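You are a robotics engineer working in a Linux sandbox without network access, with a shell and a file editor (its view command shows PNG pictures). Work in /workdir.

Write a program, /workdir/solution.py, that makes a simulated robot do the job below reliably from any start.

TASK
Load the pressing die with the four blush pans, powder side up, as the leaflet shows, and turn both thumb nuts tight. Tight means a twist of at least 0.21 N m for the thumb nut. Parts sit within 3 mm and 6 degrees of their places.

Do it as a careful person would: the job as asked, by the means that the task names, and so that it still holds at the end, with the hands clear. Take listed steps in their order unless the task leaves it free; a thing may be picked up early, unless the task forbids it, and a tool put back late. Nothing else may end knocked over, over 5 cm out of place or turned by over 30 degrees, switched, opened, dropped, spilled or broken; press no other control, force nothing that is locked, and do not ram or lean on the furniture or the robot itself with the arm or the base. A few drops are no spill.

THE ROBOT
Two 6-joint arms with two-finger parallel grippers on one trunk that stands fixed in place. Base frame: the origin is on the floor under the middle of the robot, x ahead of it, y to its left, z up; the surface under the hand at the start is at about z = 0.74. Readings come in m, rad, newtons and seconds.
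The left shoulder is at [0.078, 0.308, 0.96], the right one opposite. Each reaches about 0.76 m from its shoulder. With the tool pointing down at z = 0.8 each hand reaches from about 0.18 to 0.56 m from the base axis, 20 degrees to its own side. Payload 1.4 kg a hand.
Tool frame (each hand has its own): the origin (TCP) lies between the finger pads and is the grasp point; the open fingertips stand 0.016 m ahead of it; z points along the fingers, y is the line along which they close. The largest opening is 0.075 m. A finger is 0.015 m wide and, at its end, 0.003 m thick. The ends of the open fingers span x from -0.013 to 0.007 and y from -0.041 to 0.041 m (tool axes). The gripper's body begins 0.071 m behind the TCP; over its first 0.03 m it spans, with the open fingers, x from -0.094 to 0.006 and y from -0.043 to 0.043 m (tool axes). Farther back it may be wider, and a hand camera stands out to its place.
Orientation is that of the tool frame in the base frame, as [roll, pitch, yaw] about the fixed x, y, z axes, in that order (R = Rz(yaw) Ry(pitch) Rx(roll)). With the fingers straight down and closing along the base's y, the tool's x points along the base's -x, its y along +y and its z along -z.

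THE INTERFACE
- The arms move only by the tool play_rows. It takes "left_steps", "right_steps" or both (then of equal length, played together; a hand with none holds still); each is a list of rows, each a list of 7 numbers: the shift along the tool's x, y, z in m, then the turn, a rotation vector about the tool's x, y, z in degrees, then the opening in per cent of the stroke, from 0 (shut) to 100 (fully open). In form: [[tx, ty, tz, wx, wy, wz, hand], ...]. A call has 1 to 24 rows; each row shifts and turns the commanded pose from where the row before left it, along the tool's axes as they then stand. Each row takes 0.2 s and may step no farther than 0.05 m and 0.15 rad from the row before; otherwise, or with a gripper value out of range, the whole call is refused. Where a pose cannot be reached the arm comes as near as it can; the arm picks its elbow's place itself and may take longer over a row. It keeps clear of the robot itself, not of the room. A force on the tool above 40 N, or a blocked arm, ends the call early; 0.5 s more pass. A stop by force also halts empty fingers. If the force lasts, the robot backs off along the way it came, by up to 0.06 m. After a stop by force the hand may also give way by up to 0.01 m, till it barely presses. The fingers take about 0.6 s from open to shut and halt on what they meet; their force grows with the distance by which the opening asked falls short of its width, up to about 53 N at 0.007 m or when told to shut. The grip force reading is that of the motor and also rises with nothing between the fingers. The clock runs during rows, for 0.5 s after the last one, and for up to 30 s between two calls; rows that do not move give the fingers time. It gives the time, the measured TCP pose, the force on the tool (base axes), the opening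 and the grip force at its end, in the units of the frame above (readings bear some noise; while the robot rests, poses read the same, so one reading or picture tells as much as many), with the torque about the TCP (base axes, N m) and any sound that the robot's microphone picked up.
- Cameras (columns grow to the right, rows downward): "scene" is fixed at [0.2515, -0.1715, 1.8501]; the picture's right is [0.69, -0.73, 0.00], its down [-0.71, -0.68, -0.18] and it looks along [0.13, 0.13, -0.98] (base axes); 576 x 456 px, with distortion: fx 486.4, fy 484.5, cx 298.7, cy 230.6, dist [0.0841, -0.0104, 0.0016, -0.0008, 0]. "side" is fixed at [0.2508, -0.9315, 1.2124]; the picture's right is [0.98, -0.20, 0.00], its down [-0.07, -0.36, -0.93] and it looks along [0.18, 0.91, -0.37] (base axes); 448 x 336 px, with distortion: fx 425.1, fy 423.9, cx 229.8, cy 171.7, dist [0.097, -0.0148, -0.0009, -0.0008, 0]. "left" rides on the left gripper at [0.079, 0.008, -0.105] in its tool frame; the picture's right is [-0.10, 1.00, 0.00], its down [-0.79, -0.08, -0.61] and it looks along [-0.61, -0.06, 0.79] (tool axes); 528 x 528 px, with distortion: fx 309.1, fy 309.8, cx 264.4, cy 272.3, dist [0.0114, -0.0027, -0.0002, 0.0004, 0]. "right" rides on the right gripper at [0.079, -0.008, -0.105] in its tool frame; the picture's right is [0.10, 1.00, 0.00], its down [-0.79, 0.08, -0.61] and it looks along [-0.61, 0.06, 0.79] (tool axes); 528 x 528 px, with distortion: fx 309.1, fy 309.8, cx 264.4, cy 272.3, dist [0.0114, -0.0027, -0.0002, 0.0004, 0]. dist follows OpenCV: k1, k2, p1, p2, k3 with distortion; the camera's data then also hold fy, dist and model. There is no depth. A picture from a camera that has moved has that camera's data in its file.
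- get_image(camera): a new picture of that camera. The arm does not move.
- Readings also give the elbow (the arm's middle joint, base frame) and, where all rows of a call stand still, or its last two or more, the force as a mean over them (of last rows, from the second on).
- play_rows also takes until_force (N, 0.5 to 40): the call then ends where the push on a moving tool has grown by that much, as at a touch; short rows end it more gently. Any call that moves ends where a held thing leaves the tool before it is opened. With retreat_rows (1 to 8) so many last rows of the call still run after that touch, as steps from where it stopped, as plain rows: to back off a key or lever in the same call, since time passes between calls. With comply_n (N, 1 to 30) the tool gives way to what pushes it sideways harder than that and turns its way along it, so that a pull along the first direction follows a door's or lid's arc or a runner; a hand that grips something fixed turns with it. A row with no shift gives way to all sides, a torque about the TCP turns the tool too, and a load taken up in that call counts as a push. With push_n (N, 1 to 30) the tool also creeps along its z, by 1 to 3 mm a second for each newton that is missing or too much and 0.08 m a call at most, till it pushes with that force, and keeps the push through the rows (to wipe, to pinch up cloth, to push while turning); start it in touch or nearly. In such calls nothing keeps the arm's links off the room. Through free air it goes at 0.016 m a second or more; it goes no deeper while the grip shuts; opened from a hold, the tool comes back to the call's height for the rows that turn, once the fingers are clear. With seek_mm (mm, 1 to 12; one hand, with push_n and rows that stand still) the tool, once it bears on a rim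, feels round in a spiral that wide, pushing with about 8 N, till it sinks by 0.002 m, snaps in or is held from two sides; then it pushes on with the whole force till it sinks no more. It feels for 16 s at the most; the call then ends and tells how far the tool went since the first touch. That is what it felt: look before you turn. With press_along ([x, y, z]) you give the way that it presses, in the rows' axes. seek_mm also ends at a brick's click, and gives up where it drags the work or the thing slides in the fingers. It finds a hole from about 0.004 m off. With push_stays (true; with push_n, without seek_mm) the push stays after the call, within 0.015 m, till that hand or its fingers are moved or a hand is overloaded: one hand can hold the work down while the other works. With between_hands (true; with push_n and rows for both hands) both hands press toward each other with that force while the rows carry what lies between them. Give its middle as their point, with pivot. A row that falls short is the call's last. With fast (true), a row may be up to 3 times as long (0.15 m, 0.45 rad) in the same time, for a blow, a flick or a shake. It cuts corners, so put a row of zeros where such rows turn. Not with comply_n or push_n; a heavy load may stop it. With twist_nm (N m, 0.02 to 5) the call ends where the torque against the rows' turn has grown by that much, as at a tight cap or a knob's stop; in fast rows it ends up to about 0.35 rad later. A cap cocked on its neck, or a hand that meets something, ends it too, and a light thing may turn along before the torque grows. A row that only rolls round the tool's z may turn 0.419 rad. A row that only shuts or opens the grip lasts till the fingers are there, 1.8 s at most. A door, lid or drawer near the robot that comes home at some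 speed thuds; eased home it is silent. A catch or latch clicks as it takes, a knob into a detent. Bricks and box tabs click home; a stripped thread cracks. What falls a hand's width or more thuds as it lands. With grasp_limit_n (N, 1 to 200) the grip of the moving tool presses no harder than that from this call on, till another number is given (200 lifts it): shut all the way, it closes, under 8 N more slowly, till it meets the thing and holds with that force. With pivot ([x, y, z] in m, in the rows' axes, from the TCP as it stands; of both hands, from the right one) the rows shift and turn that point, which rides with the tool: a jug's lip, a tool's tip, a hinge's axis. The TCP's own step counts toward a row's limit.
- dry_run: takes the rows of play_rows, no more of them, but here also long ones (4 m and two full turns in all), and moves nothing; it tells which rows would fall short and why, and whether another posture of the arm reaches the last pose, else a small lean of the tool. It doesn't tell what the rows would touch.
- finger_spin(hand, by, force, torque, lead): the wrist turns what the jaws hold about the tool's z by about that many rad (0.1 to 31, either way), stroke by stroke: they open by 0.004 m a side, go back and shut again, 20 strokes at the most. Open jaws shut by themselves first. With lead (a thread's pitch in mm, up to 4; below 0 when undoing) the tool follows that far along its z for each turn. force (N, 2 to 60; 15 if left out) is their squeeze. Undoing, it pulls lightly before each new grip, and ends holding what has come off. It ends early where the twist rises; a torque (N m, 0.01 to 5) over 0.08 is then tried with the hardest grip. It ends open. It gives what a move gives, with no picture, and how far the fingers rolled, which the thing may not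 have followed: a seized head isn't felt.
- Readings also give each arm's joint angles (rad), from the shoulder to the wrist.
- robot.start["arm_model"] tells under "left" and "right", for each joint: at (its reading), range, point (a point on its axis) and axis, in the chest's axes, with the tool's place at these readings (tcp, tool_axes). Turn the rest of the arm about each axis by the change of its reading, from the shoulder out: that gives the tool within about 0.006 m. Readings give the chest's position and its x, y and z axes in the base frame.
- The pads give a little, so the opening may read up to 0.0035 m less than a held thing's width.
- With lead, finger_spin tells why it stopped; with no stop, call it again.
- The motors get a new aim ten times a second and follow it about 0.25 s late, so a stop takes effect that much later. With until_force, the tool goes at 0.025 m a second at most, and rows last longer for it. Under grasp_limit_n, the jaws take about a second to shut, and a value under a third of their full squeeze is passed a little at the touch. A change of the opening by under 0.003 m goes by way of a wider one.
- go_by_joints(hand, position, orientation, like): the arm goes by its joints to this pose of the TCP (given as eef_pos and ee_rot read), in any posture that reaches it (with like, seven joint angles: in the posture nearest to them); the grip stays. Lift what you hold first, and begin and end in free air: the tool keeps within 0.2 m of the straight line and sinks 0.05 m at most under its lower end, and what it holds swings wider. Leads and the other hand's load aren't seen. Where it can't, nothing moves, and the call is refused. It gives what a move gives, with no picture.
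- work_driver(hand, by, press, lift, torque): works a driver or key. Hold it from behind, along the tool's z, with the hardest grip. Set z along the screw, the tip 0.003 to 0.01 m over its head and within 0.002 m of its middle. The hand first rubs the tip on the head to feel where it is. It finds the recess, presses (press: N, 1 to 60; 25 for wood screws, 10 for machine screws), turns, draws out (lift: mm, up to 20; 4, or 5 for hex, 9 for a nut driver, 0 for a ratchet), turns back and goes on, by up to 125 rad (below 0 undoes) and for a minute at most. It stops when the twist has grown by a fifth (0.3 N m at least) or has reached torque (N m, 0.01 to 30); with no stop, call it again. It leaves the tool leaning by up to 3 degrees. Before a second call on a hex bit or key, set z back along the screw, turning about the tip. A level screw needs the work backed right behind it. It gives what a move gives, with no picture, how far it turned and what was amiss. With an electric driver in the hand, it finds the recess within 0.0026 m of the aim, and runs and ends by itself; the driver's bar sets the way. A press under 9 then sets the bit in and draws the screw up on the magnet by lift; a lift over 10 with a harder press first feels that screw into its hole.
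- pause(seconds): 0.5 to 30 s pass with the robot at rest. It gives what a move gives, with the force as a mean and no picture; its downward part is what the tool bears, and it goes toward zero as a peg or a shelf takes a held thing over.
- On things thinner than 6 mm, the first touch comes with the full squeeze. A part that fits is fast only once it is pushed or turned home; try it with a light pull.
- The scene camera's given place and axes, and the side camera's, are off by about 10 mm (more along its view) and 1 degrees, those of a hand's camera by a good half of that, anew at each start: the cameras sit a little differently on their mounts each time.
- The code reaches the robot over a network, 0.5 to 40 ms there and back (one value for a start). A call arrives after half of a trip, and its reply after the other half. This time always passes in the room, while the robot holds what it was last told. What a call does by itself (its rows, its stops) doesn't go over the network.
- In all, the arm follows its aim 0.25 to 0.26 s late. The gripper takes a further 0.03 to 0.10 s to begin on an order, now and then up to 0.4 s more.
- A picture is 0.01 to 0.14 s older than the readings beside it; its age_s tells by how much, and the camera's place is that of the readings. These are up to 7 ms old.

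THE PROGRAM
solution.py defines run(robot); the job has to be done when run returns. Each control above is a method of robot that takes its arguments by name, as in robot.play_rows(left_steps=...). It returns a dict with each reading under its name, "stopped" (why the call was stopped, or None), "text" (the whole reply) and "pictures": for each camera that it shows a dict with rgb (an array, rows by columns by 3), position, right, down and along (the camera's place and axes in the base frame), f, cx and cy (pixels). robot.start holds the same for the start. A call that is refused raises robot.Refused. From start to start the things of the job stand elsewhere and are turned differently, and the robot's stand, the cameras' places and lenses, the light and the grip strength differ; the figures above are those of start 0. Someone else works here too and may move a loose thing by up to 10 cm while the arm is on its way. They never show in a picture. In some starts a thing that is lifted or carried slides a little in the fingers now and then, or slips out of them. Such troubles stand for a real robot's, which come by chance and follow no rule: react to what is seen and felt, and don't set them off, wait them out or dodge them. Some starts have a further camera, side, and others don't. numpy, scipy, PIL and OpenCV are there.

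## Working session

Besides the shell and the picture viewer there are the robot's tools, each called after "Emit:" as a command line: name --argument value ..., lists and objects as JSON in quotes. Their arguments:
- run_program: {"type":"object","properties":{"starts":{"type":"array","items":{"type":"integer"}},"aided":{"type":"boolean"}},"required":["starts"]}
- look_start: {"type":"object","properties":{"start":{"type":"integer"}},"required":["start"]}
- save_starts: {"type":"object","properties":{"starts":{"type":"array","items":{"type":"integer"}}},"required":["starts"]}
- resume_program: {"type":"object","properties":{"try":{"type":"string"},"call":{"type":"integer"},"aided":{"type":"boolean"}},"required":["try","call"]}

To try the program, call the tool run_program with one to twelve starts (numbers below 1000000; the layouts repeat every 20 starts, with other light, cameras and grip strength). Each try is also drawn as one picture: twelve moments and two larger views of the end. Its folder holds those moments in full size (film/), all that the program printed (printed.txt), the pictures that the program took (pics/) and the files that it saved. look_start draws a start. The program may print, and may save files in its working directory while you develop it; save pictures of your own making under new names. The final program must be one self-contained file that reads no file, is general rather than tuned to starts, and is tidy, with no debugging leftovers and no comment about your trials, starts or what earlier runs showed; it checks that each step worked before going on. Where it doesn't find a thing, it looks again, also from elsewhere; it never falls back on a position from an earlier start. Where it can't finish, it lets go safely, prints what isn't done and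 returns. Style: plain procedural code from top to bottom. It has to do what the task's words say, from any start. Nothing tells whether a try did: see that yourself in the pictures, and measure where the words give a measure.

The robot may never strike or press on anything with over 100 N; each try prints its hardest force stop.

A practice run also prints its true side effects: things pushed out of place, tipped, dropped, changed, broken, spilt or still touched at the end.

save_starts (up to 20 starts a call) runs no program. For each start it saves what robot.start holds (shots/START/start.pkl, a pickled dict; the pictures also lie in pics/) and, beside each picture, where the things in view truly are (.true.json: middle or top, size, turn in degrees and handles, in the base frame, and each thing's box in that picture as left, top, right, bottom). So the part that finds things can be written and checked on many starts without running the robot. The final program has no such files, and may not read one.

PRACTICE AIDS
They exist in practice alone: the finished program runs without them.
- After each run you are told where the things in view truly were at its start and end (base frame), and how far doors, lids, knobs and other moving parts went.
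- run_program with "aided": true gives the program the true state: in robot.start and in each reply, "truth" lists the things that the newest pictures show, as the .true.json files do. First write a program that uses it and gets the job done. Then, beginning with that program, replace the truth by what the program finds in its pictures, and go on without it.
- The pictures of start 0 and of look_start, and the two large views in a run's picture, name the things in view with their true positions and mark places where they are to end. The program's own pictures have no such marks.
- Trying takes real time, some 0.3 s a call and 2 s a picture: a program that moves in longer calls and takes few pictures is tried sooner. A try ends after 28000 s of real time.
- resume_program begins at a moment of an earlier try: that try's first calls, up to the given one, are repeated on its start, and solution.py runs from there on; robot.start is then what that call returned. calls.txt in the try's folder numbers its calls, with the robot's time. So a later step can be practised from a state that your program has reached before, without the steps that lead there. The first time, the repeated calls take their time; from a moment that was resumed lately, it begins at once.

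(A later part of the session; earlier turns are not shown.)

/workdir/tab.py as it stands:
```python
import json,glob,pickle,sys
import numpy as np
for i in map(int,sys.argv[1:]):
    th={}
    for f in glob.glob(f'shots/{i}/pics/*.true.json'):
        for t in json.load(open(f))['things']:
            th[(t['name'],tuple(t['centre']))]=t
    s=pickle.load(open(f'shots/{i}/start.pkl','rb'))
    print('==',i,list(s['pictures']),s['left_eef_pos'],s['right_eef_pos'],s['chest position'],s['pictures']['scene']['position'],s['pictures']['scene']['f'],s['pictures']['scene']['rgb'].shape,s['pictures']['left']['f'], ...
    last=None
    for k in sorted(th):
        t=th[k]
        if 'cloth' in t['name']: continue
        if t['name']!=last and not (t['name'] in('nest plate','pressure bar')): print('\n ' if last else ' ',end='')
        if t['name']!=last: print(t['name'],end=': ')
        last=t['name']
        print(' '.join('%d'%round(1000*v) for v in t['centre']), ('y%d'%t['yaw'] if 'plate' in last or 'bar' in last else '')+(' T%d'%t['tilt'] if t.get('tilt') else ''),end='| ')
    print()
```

```bash
cd /workdir; python3 tab.py 20 21 25 1005 33 2013 38 3018; grep -o '{"name": "die base"[^}]*}' shots/2/pics/*.true.json; grep -o '{"name": "black sock[^}]*}' shots/8/pics/*.true.json; cat shots/*/pics/*.true.json | grep -o '"name": "[^"]*"' | sort | uniq -c
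```

```text
== 20 ['scene', 'right', 'left', 'side'] [0.2662, 0.0578, 0.9745] [0.3464, -0.2531, 0.9748] [-0.0001, 0.0002, 0.96] [0.5321 0.0873 1.7868] 499.5 (456, 576, 3) 309.1 (528, 528, 3)
 blush pan: 281 -226 745 | 293 -167 745 | 317 -73 745 | 506 -334 757 | 
 brass punch: 386 -12 753 | 449 -313 765 | 457 -65 765 | 640 -399 756  T90| 
 die base: 545 -60 797 | 
 guide plate: 550 118 767 y0| nest plate: 550 202 763 y0| pressure bar: 650 -60 766 y-90| 
 thrust collar: 327 62 745 | 668 -216 757 | 
 thumb nut: 463 -173 760 | 533 -281 760 | 
== 21 ['scene', 'right', 'left', 'side'] [0.2752, 0.4396, 0.9732] [0.2826, -0.1782, 1.0334] [0.0, -0.0001, 0.9599] [0.1908 0.265  1.8054] 520.8 (456, 576, 3) 309.1 (528, 528, 3)
 black sock tray: 485 -425 757 | 
 blush pan: 396 11 752  T33| 456 15 757 | 544 -214 757 | 666 -154 757 | 
 brass punch: 416 -295 753 | 616 -228 765 | 625 -290 753 | 685 -289 753 | 
 guide plate: 550 218 767 y0| nest plate: 550 302 763 y0| pressure bar: 650 40 766 y-90| 
 thrust collar: 364 -166 745 | 407 60 757 | 
 thumb nut: 377 -49 748 | 394 -238 751  T30| 
== 25 ['scene', 'right', 'left', 'side'] [0.3158, 0.2383, 0.9743] [0.3171, -0.1086, 0.9742] [0.0, -0.0001, 0.96] [0.2603 0.1266 1.858 ] 403.5 (456, 576, 3) 309.1 (528, 528, 3)
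 blush pan: 270 -5 745 | 312 -97 745 | 315 73 745 | 568 -180 752  T29| 
 brass punch: 445 10 765 | 446 182 765 | 681 -16 765 | 700 -198 756  T90| 
 die base: 545 140 797 | 
 guide plate: 550 318 767 y0| nest plate: 550 402 763 y0| pressure bar: 650 140 766 y-90| 
 thrust collar: 295 263 745 | 331 13 745 | 
 thumb nut: 393 125 751  T27| 442 -180 754  T57| 
== 1005 ['scene', 'right', 'left', 'side'] [0.2801, 0.1811, 1.0119] [0.2808, -0.4287, 0.9719] [-0.0001, 0.0, 0.9599] [ 0.1901 -0.232   1.8172] 496.1 (456, 576, 3) 309.1 (528, 528, 3)
 blush pan: 270 -5 745 | 312 -97 745 | 315 73 745 | 568 -180 752  T29| 
 brass punch: 445 10 765 | 446 182 765 | 681 -16 765 | 700 -198 756  T90| 
 guide plate: 550 318 767 y0| nest plate: 550 402 763 y0| pressure bar: 650 140 766 y-90| 
 thrust collar: 295 263 745 | 331 13 745 | 
 thumb nut: 393 125 751  T27| 442 -180 754  T57| 
== 33 ['scene', 'right', 'left', 'side'] [0.3087, 0.1263, 0.9745] [0.2575, -0.4685, 0.9741] [0.0001, -0.0, 0.9599] [ 0.27   -0.1896  1.7785] 477.2 (456, 576, 3) 309.1 (528, 528, 3)
 blush pan: 445 20 757 | 475 -287 745 | 574 -279 752  T31| 667 -234 757 | 
 brass punch: 387 -48 753 | 389 -115 758  T28| 495 -224 765 | 681 -291 753 | 
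 guide plate: 550 218 767 y0| nest plate: 550 302 763 y0| pressure bar: 650 40 766 y-90| 
 thrust collar: 327 72 745 | 406 249 757 | 
 thumb nut: 387 78 748 | 392 139 754  T90| 
== 2013 ['scene', 'right', 'left', 'side'] [0.311, 0.1236, 0.9745] [0.257, -0.4679, 1.0] [0.0001, 0.0, 0.9599] [ 0.2227 -0.0548  1.779 ] 442.8 (456, 576, 3) 309.1 (528, 528, 3)
 blush pan: 445 20 757 | 475 -287 745 | 574 -279 752  T31| 667 -234 757 | 
 brass punch: 387 -48 753 | 389 -115 758  T28| 495 -224 765 | 681 -291 753 | 
 guide plate: 550 218 767 y0| nest plate: 550 302 763 y0| pressure bar: 650 40 766 y-90| 
 thrust collar: 327 72 745 | 406 249 757 | 
 thumb nut: 387 78 748 | 392 139 754  T90| 
== 38 ['scene', 'right', 'left', 'side'] [0.3063, 0.1354, 0.9742] [0.3136, -0.1172, 0.9745] [-0.0002, -0.0, 0.9602] [0.7351 0.1188 1.7539] 534.8 (456, 576, 3) 309.1 (528, 528, 3)
 blush pan: 340 109 745 | 377 -187 745 | 504 -195 757 | 506 -269 757 | 
 brass punch: 367 -101 753 | 453 -57 765 | 627 -141 765 | 645 -261 765 | 
 die base: 545 40 797 | 
 guide plate: 544 396 747 y1| nest plate: 550 302 763 y0| pressure bar: 650 40 766 y-90| 
 thrust collar: 356 205 745 | 459 11 757 | 
 thumb nut: 362 -259 748 | 385 33 748 | 
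== 3018 ['scene', 'right', 'left', 'side'] [0.2673, 0.4484, 0.9708] [0.3116, -0.1209, 0.9747] [-0.0001, -0.0001, 0.96] [ 0.8104 -0.0087  2.1034] 613.2 (456, 576, 3) 309.1 (528, 528, 3)
 blush pan: 340 108 745 | 377 -187 745 | 504 -195 757 | 506 -269 757 | 
 brass punch: 367 -101 753 | 453 -57 765 | 627 -141 765 | 645 -261 765 | 
 die base: 545 40 797 | 
 guide plate: 544 396 747 y1| nest plate: 550 302 763 y0| pressure bar: 650 40 766 y-90| 
 thrust collar: 356 205 745 | 459 11 757 | 
 thumb nut: 362 -259 748 | 385 33 748 | 
shots/2/pics/000_left.true.json:{"name": "die base", "centre": [0.545, 0.09, 0.797], "size": [0.24, 0.09, 0.09], "yaw": -90.0, "tilt": 0, "foot_top_z": [0.752, 0.842], "box": [188, 275, 352, 358]}
shots/2/pics/000_right.true.json:{"name": "die base", "centre": [0.545, 0.09, 0.797], "size": [0.24, 0.09, 0.09], "yaw": -90.0, "tilt": 0, "foot_top_z": [0.752, 0.842], "box": [337, 285, 524, 360]}
shots/2/pics/000_scene.true.json:{"name": "die base", "centre": [0.545, 0.09, 0.797], "size": [0.24, 0.09, 0.09], "yaw": -90.0, "tilt": 0, "foot_top_z": [0.752, 0.842], "box": [241, 238, 386, 297]}
shots/2/pics/000_side.true.json:{"name": "die base", "centre": [0.545, 0.09, 0.797], "size": [0.24, 0.09, 0.09], "yaw": -90.0, "tilt": 0, "foot_top_z": [0.752, 0.842], "box": [156, 150, 229, 239]}
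shots/8/pics/000_left.true.json:{"name": "black sock tray", "centre": [0.485, -0.475, 0.757], "size": [0.19, 0.18, 0.035], "yaw": -90.0, "tilt": 0, "foot_top_z": [0.74, 0.775]}
shots/8/pics/000_right.true.json:{"name": "black sock tray", "centre": [0.485, -0.475, 0.757], "size": [0.19, 0.18, 0.035], "yaw": -90.0, "tilt": 0, "foot_top_z": [0.74, 0.775], "box": [-7, 150, 152, 281]}
shots/8/pics/000_scene.true.json:{"name": "black sock tray", "centre": [0.485, -0.475, 0.757], "size": [0.19, 0.18, 0.035], "yaw": -90.0, "tilt": 0, "foot_top_z": [0.74, 0.775], "box": [137, 36, 247, 145]}
shots/8/pics/000_side.true.json:{"name": "black sock tray", "centre": [0.485, -0.475, 0.757], "size": [0.19, 0.18, 0.035], "yaw": -90.0, "tilt": 0, "foot_top_z": [0.74, 0.775], "box": [245, 281, 416, 347]}
     24 "name": "black sock tray"
    496 "name": "blush pan"
    496 "name": "brass punch"
     48 "name": "die base"
    124 "name": "guide plate"
    124 "name": "nest plate"
     52 "name": "pink face cloth"
    124 "name": "pressure bar"
    248 "name": "thrust collar"
    248 "name": "thumb nut"
```

Emit:
look_start --start 18

```text
clock: 0.0
left_eef_pos: [0.3201, 0.0975, 0.9743]
left_ee_rot: [-3.133, 0.006, 3.138]
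left_wrist_force: [-0.8, -1.0, 0.3]
left_wrist_torque: [-0.01, -0.01, -0.03]
left_finger_gap: 0.075
left_gripper_force: 0.1
left_joint angles: [0.586, 0.353, 0.0, 1.429, 1.351, 1.566, 0.583]
left_elbow: [0.153, 0.2391, 1.2079]
right_eef_pos: [0.3435, -0.1944, 0.9747]
right_ee_rot: [3.138, 0.002, -3.14]
right_wrist_force: [-0.1, -0.2, 0.3]
right_wrist_torque: [0.0, -0.02, 0.01]
right_finger_gap: 0.075
right_gripper_force: 0.1
right_joint angles: [0.311, 0.274, 0.0, 1.534, 1.332, 1.567, 0.309]
right_elbow: [0.147, -0.2721, 1.214]
chest position: [-0.0001, -0.0001, 0.96]
chest axes: [[1.0, 0.0, 0.0], [0.0, 1.0, 0.0], [0.0, 0.0, 1.0]]
pictures: runs/003_start18/pics/000_scene.png, runs/003_start18/pics/000_right.png, runs/003_start18/pics/000_left.png, runs/003_start18/pics/000_side.png
```

```bash
cd /workdir; python3 -c "
import pickle,cv2,numpy as np
s=pickle.load(open(f'shots/18/start.pkl','rb'))['pictures']
s2=pickle.load(open(f'shots/25/start.pkl','rb'))['pictures']
a=np.hstack([s['left']['rgb'],s['right']['rgb']])
b=np.hstack([s2['left']['rgb'],s2['right']['rgb']])
cv2.imwrite('tmp/a.png',cv2.resize(np.vstack([a,b])[...,::-1],None,fx=1.5,fy=1.5,interpolation=cv2.INTER_CUBIC))
s=pickle.load(open(f'shots/0/start.pkl','rb'))['pictures']
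cv2.imwrite('tmp/b.png',cv2.resize(s['side']['rgb'][60:,140:,::-1],None,fx=4,fy=4,interpolation=cv2.INTER_CUBIC))
"
```

```text
(no output)
```

View /workdir/tmp/a.png

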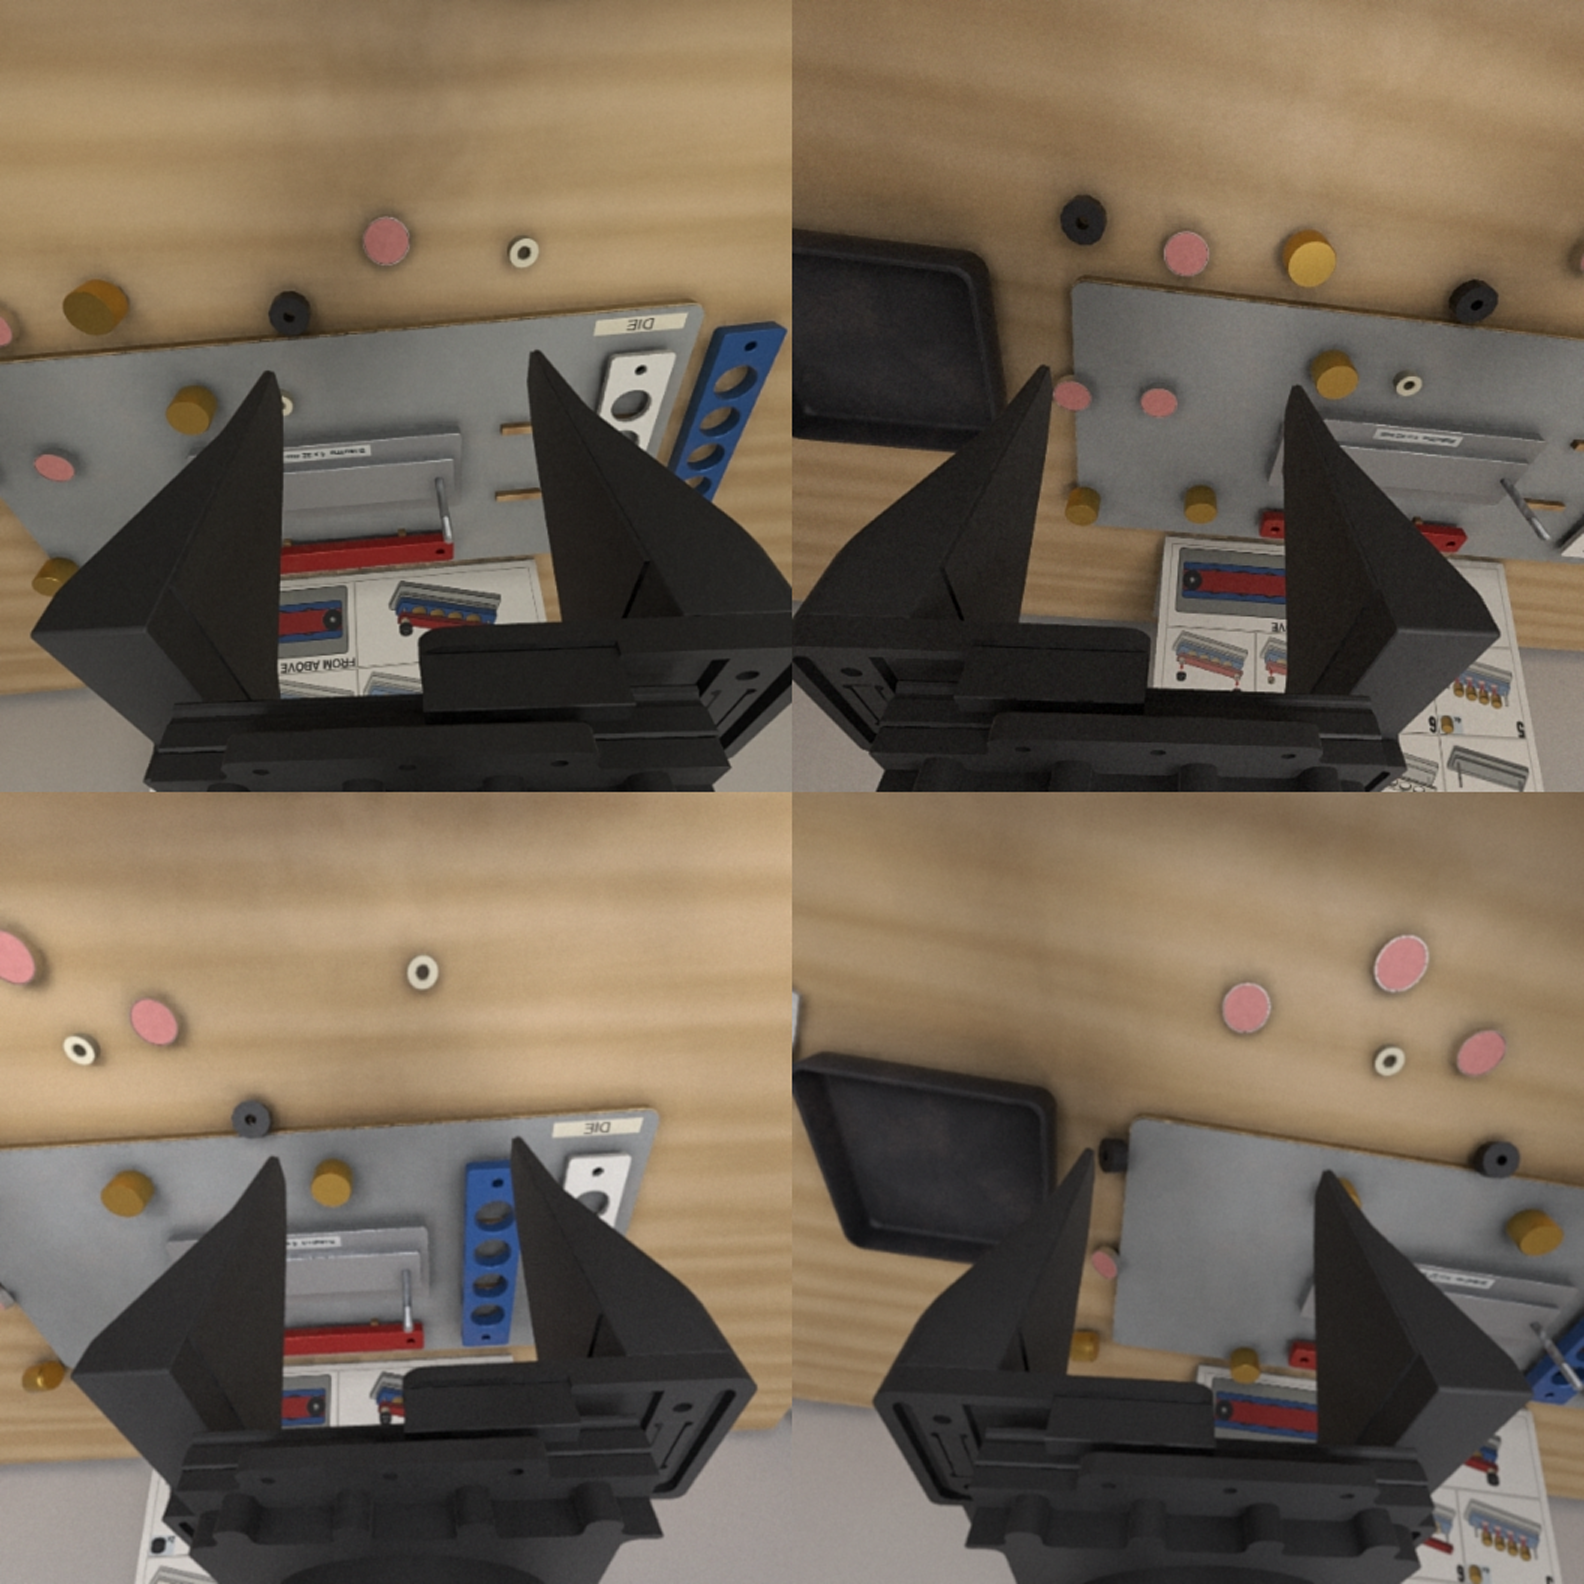

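View /workdir/tmp/b.png

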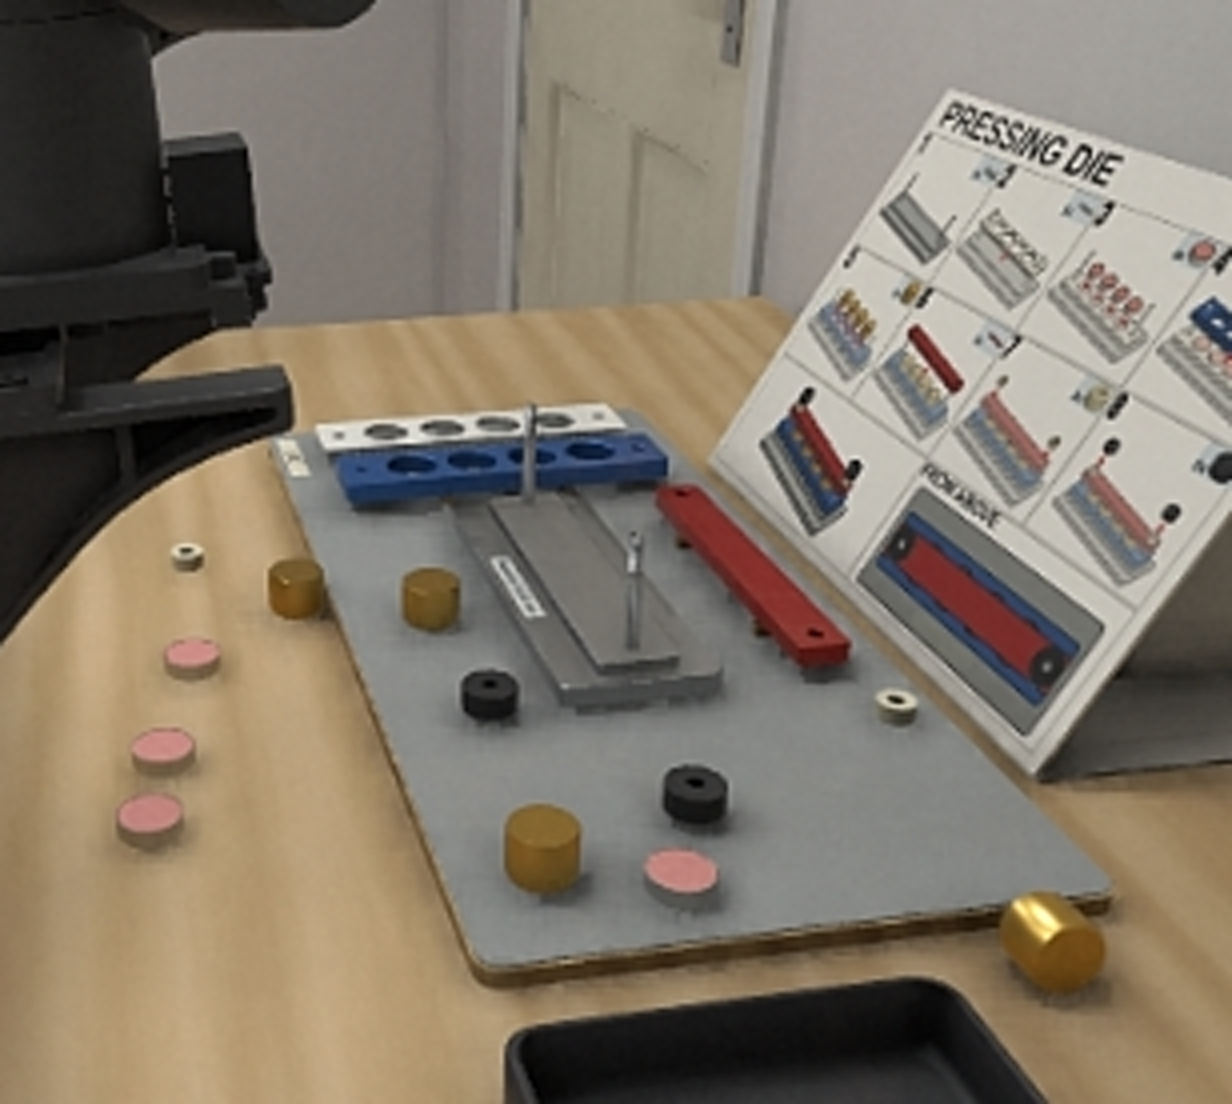

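```bash
mkdir -p /workdir/src && cd /workdir; cat > tmp/geo.py <<'E'
import pickle,numpy as np
np.set_printoptions(precision=4,suppress=True)
for i in (0,1,5,9,17):
  m=pickle.load(open(f'shots/{i}/start.pkl','rb'))['arm_model']
  for h in m:
    a=m[h];P=np.array(a['point']);A=np.array(a['axis']);q=a['at'];R=np.array(a['tool_axes']).T;t=np.array(a['tcp'])
    u=P[3]-P[1];f=P[4]-P[3]
    W=P[5]+A[5]*((P[4]-P[5])@A[5])
    ang=lambda v:np.arctan2(np.hypot(v[0],v[1]),v[2])
    print(h,np.hypot(*(P[1]-P[0])[:2]).round(4),np.linalg.norm(u).round(4),np.linalg.norm(f).round(4),np.linalg.norm(W-P[4]).round(4),(ang(u)-q[1]).round(4),(ang(f)-q[1]-q[3]).round(4),R.T@(t-W),R.T@(P[6]-W),R.T@A[6])
E
python3 tmp/geo.py; python3 -c "
import pickle,numpy as np
from scipy.spatial.transform import Rotation as Ro
np.set_printoptions(precision=4,suppress=True)
for i in (0,1,5,9,17,25,33):
  s=pickle.load(open(f'/workdir/shots/{i}/start.pkl','rb'))
  for h in ('left','right'):
    p=s['pictures'][h];R=Ro.from_euler('xyz',s[h+'_ee_rot']).as_matrix()
    print(h,R.T@(p['position']-s[h+'_eef_pos']),R.T@p['right'],R.T@p['along'],p['f'],p['fy'],p['cx'],p['cy'],p['dist'])
"
```

```text
left 0.02 0.264 0.2522 0.074 0.0001 -0.2402 [0.044  0.0001 0.1663] [-0.      0.0001  0.0353] [ 0.      0.     -1.0001]
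right 0.02 0.264 0.2522 0.0741 0.0001 -0.2402 [0.044  0.     0.1663] [-0.     -0.      0.0352] [0.     0.     1.0001]
left 0.02 0.264 0.2522 0.074 0.0002 -0.2401 [0.0441 0.     0.1663] [ 0.0001 -0.      0.0353] [-0. -0. -1.]
right 0.02 0.264 0.2522 0.074 0.0001 -0.2401 [ 0.044  -0.      0.1663] [-0.     -0.      0.0353] [-0.     -0.      1.0001]
left 0.02 0.264 0.2522 0.074 -0.0 -0.24 [0.044  0.     0.1663] [-0.0001  0.      0.0353] [ 0. -0. -1.]
right 0.0199 0.264 0.2522 0.074 0.0002 -0.2404 [0.044  0.     0.1663] [ 0.     -0.0001  0.0353] [-0.     -0.      1.0001]
left 0.02 0.264 0.2523 0.0739 -0.0004 -0.2401 [0.044  0.     0.1663] [-0.     -0.      0.0353] [ 0. -0. -1.]
right 0.02 0.264 0.2523 0.074 -0.0001 -0.2403 [0.044  0.     0.1663] [-0.      0.      0.0353] [ 0.0001 -0.      1.0001]
left 0.02 0.264 0.2522 0.074 0.0 -0.2399 [ 0.0439 -0.      0.1663] [-0.0001 -0.      0.0353] [-0. -0. -1.]
right 0.02 0.2639 0.2523 0.074 -0.0002 -0.2405 [0.044  0.     0.1663] [ 0.     -0.      0.0353] [-0. -0.  1.]
left [ 0.0796  0.0088 -0.1049] [-0.0967  0.9953  0.0016] [-0.6098 -0.0604  0.7902] 309.1 309.8 264.4 272.3 [ 0.0114 -0.0027 -0.0002  0.0004  0.    ]
right [ 0.0798 -0.0083 -0.1042] [0.0973 0.9953 0.0024] [-0.6096  0.0577  0.7906] 309.1 309.8 264.4 272.3 [ 0.0114 -0.0027 -0.0002  0.0004  0.    ]
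left [ 0.0785  0.009  -0.1048] [-0.0983  0.9952  0.0005] [-0.6083 -0.0605  0.7913] 309.1 309.8 264.4 272.3 [ 0.0114 -0.0027 -0.0002  0.0004  0.    ]
right [ 0.0804 -0.0075 -0.104 ] [ 0.0962  0.9954 -0.0004] [-0.6085  0.059   0.7914] 309.1 309.8 264.4 272.3 [ 0.0114 -0.0027 -0.0002  0.0004  0.    ]
left [ 0.0782  0.0076 -0.105 ] [-0.0966  0.9954  0.0008] [-0.6071 -0.0597  0.7923] 309.1 309.8 264.4 272.3 [ 0.0114 -0.0027 -0.0002  0.0004  0.    ]
right [ 0.0796 -0.007  -0.1045] [0.099  0.9951 0.001 ] [-0.6076  0.0596  0.792 ] 309.1 309.8 264.4 272.3 [ 0.0114 -0.0027 -0.0002  0.0004  0.    ]
left [ 0.0804  0.0084 -0.1047] [-0.0966  0.9953  0.0002] [-0.6092 -0.0593  0.7907] 309.1 309.8 264.4 272.3 [ 0.0114 -0.0027 -0.0002  0.0004  0.    ]
right [ 0.0794 -0.0089 -0.1041] [ 0.0981  0.9952 -0.0007] [-0.6081  0.0604  0.7915] 309.1 309.8 264.4 272.3 [ 0.0114 -0.0027 -0.0002  0.0004  0.    ]
left [ 0.0795  0.0091 -0.1048] [-0.0978  0.9952  0.0001] [-0.6089 -0.06    0.7909] 309.1 309.8 264.4 272.3 [ 0.0114 -0.0027 -0.0002  0.0004  0.    ]
right [ 0.0798 -0.0085 -0.1044] [ 0.0962  0.9954 -0.0002] [-0.6093  0.0591  0.7908] 309.1 309.8 264.4 272.3 [ 0.0114 -0.0027 -0.0002  0.0004  0.    ]
left [ 0.0787  0.0085 -0.1047] [-0.0993  0.9951  0.0006] [-0.6086 -0.0612  0.7912] 309.1 309.8 264.4 272.3 [ 0.0114 -0.0027 -0.0002  0.0004  0.    ]
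right [ 0.0799 -0.0078 -0.1044] [ 0.0975  0.9953 -0.    ] [-0.6084  0.0596  0.7915] 309.1 309.8 264.4 272.3 [ 0.0114 -0.0027 -0.0002  0.0004  0.    ]
left [ 0.0796  0.0071 -0.1049] [-0.0988  0.9952  0.0003] [-0.609  -0.0606  0.7908] 309.1 309.8 264.4 272.3 [ 0.0114 -0.0027 -0.0002  0.0004  0.    ]
right [ 0.0785 -0.0079 -0.1042] [0.0973 0.9952 0.0008] [-0.6095  0.0589  0.7907] 309.1 309.8 264.4 272.3 [ 0.0114 -0.0027 -0.0002  0.0004  0.    ]
```

```bash
cd /workdir; cat > src/00_kin.py <<'E'
import time

import cv2
import numpy as np
from scipy.optimize import least_squares
from scipy.spatial.transform import Rotation

HANDS = ("left", "right")
SIDE = {"left": 1.0, "right": -1.0}
UP = np.array([0.0, 0.0, 1.0])
DEG = np.pi / 180


# ---------------------------------------------------------------- poses

def unit(v):
    v = np.asarray(v, float)
    return v / max(np.linalg.norm(v), 1e-12)


def turn(w):
    """Rotation matrix of a rotation vector."""
    return cv2.Rodrigues(np.asarray(w, float))[0]


def turn_vector(R):
    return Rotation.from_matrix(R).as_rotvec()


def pose(p=(0, 0, 0), R=None):
    T = np.eye(4)
    T[:3, 3] = p
    if R is not None:
        T[:3, :3] = R
    return T


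def inverse(T):
    return pose(-T[:3, :3].T @ T[:3, 3], T[:3, :3].T)


def apply(T, points):
    return np.asarray(points, float) @ T[:3, :3].T + T[:3, 3]


def shifted(T, d):
    return pose(T[:3, 3] + d, T[:3, :3])


def blend(A, B, s):
    w = turn_vector(B[:3, :3] @ A[:3, :3].T)
    return pose(A[:3, 3] + s * (B[:3, 3] - A[:3, 3]), turn(s * w) @ A[:3, :3])


def apart(A, B):
    """Distance and angle between two poses."""
    return np.linalg.norm(A[:3, 3] - B[:3, 3]), np.linalg.norm(turn_vector(A[:3, :3].T @ B[:3, :3]))


def wrap(a):
    return (a + np.pi) % (2 * np.pi) - np.pi


def tool_axes(heading, lean, bank=0.0):
    """Fingers down, leaning toward the heading; with no bank they close along a level line."""
    return turn(UP * heading) @ turn([bank, 0, 0]) @ turn([0, -lean, 0]) @ np.diag([-1.0, 1.0, -1.0])


# ---------------------------------------------------------------- arm model

UPPER_ARM, FOREARM, WRIST_LINK, SHOULDER_OUT, ELBOW_ZERO = 0.264, 0.2522, 0.074, 0.02, 0.2402
WRIST_TO_TCP = np.array([0.044, 0.0, 0.1663])
JOINT_LOW = np.array([-2.58, -1.535, 0.035, -1.535, 0.035, -2.059])
JOINT_HIGH = np.array([3.01, 2.059, 3.054, 1.535, 3.106, 2.059])


def arm_root(hand):
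    return np.array([0.06, 0.3 * SIDE[hand], 0.96])


def forward(hand, q):
    """Tool pose, and a point and the axis of each joint."""
    s = SIDE[hand]
    out = np.array([np.cos(q[0]), -s * np.sin(q[0]), 0.0])
    n = np.array([-out[1], out[0], 0.0])
    a, b, c = q[1], q[1] + q[2] - ELBOW_ZERO, q[1] + q[2] + q[3]
    shoulder = arm_root(hand) + SHOULDER_OUT * out
    elbow = shoulder + UPPER_ARM * (np.sin(a) * out + np.cos(a) * UP)
    knuckle = elbow + FOREARM * (np.sin(b) * out + np.cos(b) * UP)
    d = np.sin(c) * out + np.cos(c) * UP
    e = np.sin(c) * UP - np.cos(c) * out
    wrist = knuckle + WRIST_LINK * d
    swing, roll = s * (q[4] - np.pi / 2), -s * q[5]
    z = np.cos(swing) * d + np.sin(swing) * n
    y = np.cos(swing) * n - np.sin(swing) * d
    R = np.column_stack([np.sin(roll) * y - np.cos(roll) * e, np.cos(roll) * y + np.sin(roll) * e, z])
    points = np.array([arm_root(hand), shoulder, elbow, knuckle, wrist, wrist])
    return pose(wrist + R @ WRIST_TO_TCP, R), points, np.array([-s * UP, n, n, n, s * e, -s * z])


def jacobian(hand, q):
    T, points, axes = forward(hand, q)
    return np.vstack([np.cross(axes, T[:3, 3] - points).T, axes.T])


def joints_for(hand, T):
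    """Joint angles for a tool pose, and the length that the arm has to spare."""
    s = SIDE[hand]
    x, z = T[:3, 0], T[:3, 2]
    wrist = T[:3, 3] - T[:3, :3] @ WRIST_TO_TCP - arm_root(hand)
    azimuth = np.arctan2(wrist[1], wrist[0])
    out = np.array([np.cos(azimuth), np.sin(azimuth), 0.0])
    n = np.array([-out[1], out[0], 0.0])
    c = np.pi - np.arctan2(z @ out, -z[2])
    d = np.sin(c) * out + np.cos(c) * UP
    e = np.sin(c) * UP - np.cos(c) * out
    r, h = wrist @ out - SHOULDER_OUT - WRIST_LINK * np.sin(c), wrist[2] - WRIST_LINK * np.cos(c)
    span = np.hypot(r, h)
    bend = np.arccos(np.clip((span ** 2 - UPPER_ARM ** 2 - FOREARM ** 2) / (2 * UPPER_ARM * FOREARM), -1, 1))
    a = np.arctan2(r, h) - np.arctan2(FOREARM * np.sin(bend), UPPER_ARM + FOREARM * np.cos(bend))
    swing = np.arcsin(np.clip(z @ n, -1, 1))
    y = np.cos(swing) * n - np.sin(swing) * d
    roll = np.arctan2(x @ y, -x @ e)
    q = [-s * azimuth, a, bend + ELBOW_ZERO, c - a - bend - ELBOW_ZERO, np.pi / 2 + s * swing, -s * roll]
    return np.array(q), UPPER_ARM + FOREARM - span


def reachable(hand, T, spare=0.006, margin=0.05):
    q, left_over = joints_for(hand, T)
    return left_over >= spare and bool(np.all(q > JOINT_LOW + margin) and np.all(q < JOINT_HIGH - margin))

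E
cat > tmp/reach.py <<'E'
exec(open('/workdir/src/00_kin.py').read())
import pickle
np.set_printoptions(precision=4,suppress=True)
for i in (0,1,5):
  m=pickle.load(open(f'shots/{i}/start.pkl','rb'))['arm_model']
  for h in m:
    q=np.delete(m[h]['at'],2);T,P,A=forward(h,q)
    print(np.abs(T[:3,3]-[0,0,.96]-m[h]['tcp']).max().round(5),np.abs(T[:3,:3].T-m[h]['tool_axes']).max().round(5),np.abs(A-np.delete(m[h]['axis'],2,0)).max().round(5),np.abs(joints_for(h,T)[0]-q).max().round(6))
for r,z in [(0.53,.80),(0.53,.87),(0.575,.80),(0.575,.87),(.61,.8),(.61,.87),(.64,.76),(.67,.76),(.70,.755)]:
    print('r',r,'z',z,end=': ')
    for ph in range(0,181,15):
        ok=[l for l in range(-60,71) if reachable('left',pose([.06+r,.3,z],tool_axes(ph*DEG,l*DEG)),.004,.04)]
        if ok: print(f'{ph}:[{min(ok)},{max(ok)}]',end=' ')
    print()
E
python3 tmp/reach.py
```

```text
4e-05 0.00011 0.00011 0.0
6e-05 6e-05 7e-05 0.0
5e-05 9e-05 8e-05 0.0
4e-05 0.00014 0.00016 0.0
4e-05 0.00012 8e-05 0.0
1e-05 0.00011 8e-05 0.0
r 0.53 z 0.8: 0:[12,70] 15:[12,70] 30:[12,70] 45:[12,70] 60:[13,70] 75:[15,70] 105:[-60,5] 120:[-60,-1] 
r 0.53 z 0.87: 0:[16,70] 15:[16,70] 30:[17,70] 45:[18,70] 60:[21,70] 75:[34,70] 105:[-60,-13] 120:[-60,-1] 
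r 0.575 z 0.8: 0:[22,70] 15:[23,70] 30:[24,70] 45:[27,70] 60:[35,70] 120:[-59,-17] 
r 0.575 z 0.87: 0:[26,70] 15:[27,70] 30:[28,70] 45:[33,70] 60:[43,70] 120:[-59,-24] 
r 0.61 z 0.8: 0:[31,70] 15:[31,70] 30:[34,70] 45:[39,70] 60:[55,70] 120:[-55,-44] 
r 0.61 z 0.87: 0:[34,70] 15:[35,70] 30:[38,70] 45:[44,70] 60:[60,70] 120:[-55,-48] 
r 0.64 z 0.76: 0:[37,70] 15:[38,70] 30:[42,70] 45:[50,70] 
r 0.67 z 0.76: 0:[45,70] 15:[47,70] 30:[51,70] 45:[63,70] 
r 0.7 z 0.755: 0:[55,70] 15:[56,70] 30:[64,70] 
```

```bash
cd /workdir; mkdir -p exp; cat > exp/log.py <<'E'

import pickle, traceback
class Logged:
    def __init__(s, r):
        s._r = r; s.start = r.start; s.Refused = r.Refused; s.log = [('start', {}, s._slim(r.start))]
    def _slim(s, rep):
        out = dict(rep)
        out['pictures'] = {c: {k: (cv2.imencode('.png', v)[1] if k == 'rgb' else v) for k, v in p.items()} for c, p in (rep.get('pictures') or {}).items()}
        return out
    def __getattr__(s, n):
        f = getattr(s._r, n)
        def g(**k):
            rep = f(**k); s.log.append((n, k, s._slim(rep))); return rep
        return g
NOTES = []
_LOG = [None]
def note(tag, **k):
    import copy
    NOTES.append((len(_LOG[0].log) - 1, tag, copy.deepcopy(k)))
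_run = run
def run(robot):
    r = Logged(robot); _LOG[0] = r
    try:
        _run(r)
    except Exception:
        print(traceback.format_exc())
    finally:
        pickle.dump((r.log, NOTES), open('log.pkl', 'wb'))
E
cat > exp/basic.py <<'E'
np.set_printoptions(precision=4,suppress=True,linewidth=200)
CMD={};GRIP={'left':100,'right':100};LAST={}
def rd(rep,h): return pose(rep[h+'_eef_pos'],Rotation.from_euler('xyz',rep[h+'_ee_rot']).as_matrix())
def go(robot,h,T,step=0.03,ang=0.12,hold=0,**k):
    d,a=apart(CMD[h],T);n=max(1,int(np.ceil(max(d/step,a/ang))))
    rows=[];A=CMD[h];P=A
    for i in range(1,n+1):
        Q=blend(A,T,i/n);D=inverse(P)@Q;P=Q
        rows.append([*map(float,D[:3,3]),*map(float,turn_vector(D[:3,:3])/DEG),GRIP[h]])
    rows+=[[0,0,0,0,0,0,GRIP[h]]]*hold
    for i in range(0,len(rows),24): rep=robot.play_rows(**{h+'_steps':rows[i:i+24]},**k)
    CMD[h]=T;LAST['r']=rep
    M=rd(rep,h)
    print(h,rep['clock'],'err mm',((M-T)[:3,3]*1000).round(1),'deg',(turn_vector(M[:3,:3]@T[:3,:3].T)/DEG).round(2),'dq',((joints_for(h,M)[0]-joints_for(h,T)[0])*1000).round(0),'F',rep[h+'_wrist_force'],rep['stopped'],'spare %.3f'%joints_for(h,T)[1])
    return rep
E
cat > exp/e1.py <<'E'
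def run(robot):
    import os,sys
    for h in HANDS: CMD[h]=rd(robot.start,h)
    t=time.time()
    for i in range(3): rep=go(robot,'left',CMD['left'])
    print(time.time()-t,rep['text'],list(rep),list(rep['pictures']))
    go(robot,'right',pose([0.30,-0.35,0.97],tool_axes(0,0)))
    go(robot,'left',pose([0.30,0.45,0.97],tool_axes(0,0)))
    t=time.time();rep=robot.get_image(camera='scene');print(time.time()-t,rep['text'],list(rep))
    T=pose([0.52,0.12,0.90],tool_axes(-20*DEG,25*DEG))
    go(robot,'left',T); robot.get_image(camera='left')
    for ax in range(3):
        for s in [1,2,3,4,5,6,5,4,3,2,1,0,-1,-2,-3,-4,0]:
            go(robot,'left',shifted(T,np.eye(3)[ax]*s*0.001))
    go(robot,'left',pose([0.64,0.17,0.97],tool_axes(0,70*DEG)));robot.get_image(camera='left')
    go(robot,'left',pose([0.64,0.03,0.95],tool_axes(-10*DEG,80*DEG)));robot.get_image(camera='left')
    go(robot,'left',pose([0.5,0.2,0.95],tool_axes(0,30*DEG)))
    for x in (0.56,0.58,0.59,0.6,0.605,0.61,0.615,0.62,0.63,0.60,0.5):
        rep=go(robot,'left',pose([x,0.3,0.95],tool_axes(0,30*DEG)))
        if rep['stopped']: print(rep['text'])
    print(robot.dry_run(left_steps=[[-0.04,0,0.02,0,0,0,100]]*5)['text'])
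E
cat src/00_kin.py exp/basic.py exp/e1.py exp/log.py > solution.py
```

```text
(no output)
```

Emit:
run_program --starts '[2]' --aided true

```text
start 2: the program ran to its end; ended at 63 s after 76 calls; force stops 0; side effects: none; picture: runs/004_start2/film.png
truly, at the start (base frame, m): nest plate middle [0.55, 0.352, 0.763], turned 0.0 degrees; guide plate middle [0.55, 0.268, 0.767], turned 0.0 degrees; pressure bar middle [0.65, 0.09, 0.766], turned -90.0 degrees; blush pan middle [0.752, -0.216, 0.745], turned 113.0 degrees; brass punch middle [0.65, -0.207, 0.765], turned 180.0 degrees; blush pan middle [0.346, 0.041, 0.745], turned 113.0 degrees; brass punch middle [0.433, -0.196, 0.765], turned -147.0 degrees; blush pan middle [0.312, -0.043, 0.745], turned -14.0 degrees; brass punch middle [0.425, -0.089, 0.765], turned -112.0 degrees; blush pan middle [0.612, -0.103, 0.757], turned 45.0 degrees; brass punch middle [0.515, -0.246, 0.756], turned 1.0 degrees; thrust collar middle [0.238, 0.024, 0.745], turned -7.0 degrees; thrust collar middle [0.33, 0.14, 0.745], turned 43.0 degrees; thumb nut middle [0.414, 0.031, 0.76], turned 57.0 degrees; thumb nut middle [0.375, 0.268, 0.748], turned -169.0 degrees; die base middle [0.545, 0.09, 0.797], turned -90.0 degrees
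truly, at the end (base frame, m): nest plate middle [0.55, 0.352, 0.763], turned 0.0 degrees; guide plate middle [0.55, 0.268, 0.767], turned 0.0 degrees; pressure bar middle [0.65, 0.09, 0.766], turned -90.0 degrees; blush pan middle [0.752, -0.216, 0.745], turned 113.0 degrees; brass punch middle [0.65, -0.207, 0.765], turned 180.0 degrees; blush pan middle [0.346, 0.041, 0.745], turned 113.0 degrees; brass punch middle [0.433, -0.196, 0.765], turned -147.0 degrees; blush pan middle [0.312, -0.043, 0.745], turned -14.0 degrees; brass punch middle [0.425, -0.089, 0.765], turned -112.0 degrees; blush pan middle [0.612, -0.103, 0.757], turned 45.0 degrees; brass punch middle [0.515, -0.246, 0.756], turned 1.0 degrees; thrust collar middle [0.238, 0.024, 0.745], turned -7.0 degrees; thrust collar middle [0.33, 0.14, 0.745], turned 43.0 degrees; thumb nut middle [0.414, 0.031, 0.76], turned 57.0 degrees; thumb nut middle [0.375, 0.268, 0.748], turned -169.0 degrees; die base middle [0.545, 0.09, 0.797], turned -90.0 degrees
03  0.11] dq [ 0. -6.  6. -1. -2.  3.] F [-0.1, 0.6, 0.7] None spare 0.068
left 45.6 err mm [-1.4  0.1  0.5] deg [-0.15  0.14  0.11] dq [-0. -5.  6.  0. -2.  3.] F [0.3, -0.2, 0.3] None spare 0.069
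left 46.4 err mm [-0.9  0.   1.2] deg [-0.17  0.08  0.11] dq [-0. -4.  2.  2. -2.  3.] F [-0.2, 0.7, 0.4] None spare 0.069
left 47.1 err mm [-1.5  0.8  0.2] deg [-0.05  0.1   0.28] dq [-1. -6.  9. -1.  0.  4.] F [0.8, -1.6, 0.4] None spare 0.069
left 47.8 err mm [0.2 0.2 0.3] deg [-0.25 -0.13  0.23] dq [-1. -3.  5. -6. -2.  4.] F [-1.9, 1.1, -0.5] None spare 0.068
left 49.9 err mm [ 0.1 -0.1  0.8] deg [ 0.19  0.1  -0.15] dq [-0. -0. -4.  6. -1. -4.] F [0.1, 0.0, 0.4] None spare 0.124
left 51.5 err mm [ 0.7 -0.5  2.3] deg [ 0.07  0.06 -0.32] dq [-1. -2. -7. 11. -7. -2.] F [0.8, -0.8, 2.3] None spare 0.111
left 53.6 err mm [ 0.9  0.  -1.3] deg [ 0.08 -0.19  0.02] dq [ 0.  1.  4. -9.  2. -0.] F [0.5, 0.0, 0.1] None spare 0.101
left 55.0 err mm [ 0.9 -0.9  0.3] deg [ 0.08 -0.42  0.14] dq [  3.  -4.   7. -11.   4.   4.] F [-1.5, -0.9, -0.7] None spare 0.061
left 55.7 err mm [0.5 0.8 0.2] deg [ 0.08 -0.42  0.14] dq [ -1.  -6.  12. -13.   2.   1.] F [-2.4, 0.3, -0.9] None spare 0.044
left 56.4 err mm [1.5 1.  0.7] deg [ 0.08 -0.42  0.25] dq [-1. -1.  1. -8.  3.  2.] F [-2.9, -0.5, 0.0] None spare 0.035
left 57.1 err mm [0.4 0.2 0.4] deg [ 0.08 -0.42  0.14] dq [  0.  -8.  15. -14.   3.   2.] F [-1.8, -0.4, 0.1] None spare 0.026
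left 57.9 err mm [0.9 0.6 0.4] deg [ 0.08 -0.42  0.14] dq [ -1.  -6.  11. -13.   2.   1.] F [-2.8, 0.1, -0.3] None spare 0.022
left 58.6 err mm [0.9 0.9 1. ] deg [ 0.08 -0.42  0.14] dq [ -1.  -5.   8. -10.   2.   0.] F [-2.6, 0.5, -1.3] None spare 0.017
left 59.3 err mm [0.4 1.3 0.8] deg [ 0.08 -0.42  0.25] dq [ -2. -11.  19. -16.   3.   2.] F [-3.2, -0.3, -0.6] None spare 0.013
left 60.0 err mm [0.2 1.3 0.4] deg [ 0.08 -0.42  0.25] dq [ -2. -16.  30. -22.   3.   2.] F [-1.3, -0.2, -1.3] None spare 0.008
left 60.7 err mm [-4.   1.2 -6. ] deg [0.08 1.12 0.25] dq [ -1. -33.  84. -32.   3.   2.] F [2.0, 0.8, 0.7] None spare -0.001
left 61.7 err mm [3.2 0.9 2.4] deg [ 0.08 -1.23  0.14] dq [ -1. -10.  15. -27.   2.   0.] F [-2.8, -0.5, -1.2] None spare 0.026
left 63.0 err mm [ 0.   0.2 -1.3] deg [ 0.08 -0.08  0.07] dq [ 0. -1.  6. -7.  2.  1.] F [1.7, 0.1, 0.4] None spare 0.113
left hand would fall short: row 3, 4, 5 (row 3: the arm can't take that pose from this posture; short by 0.008 m and 0.0 rad; no clear posture reaches the last pose from here)
```

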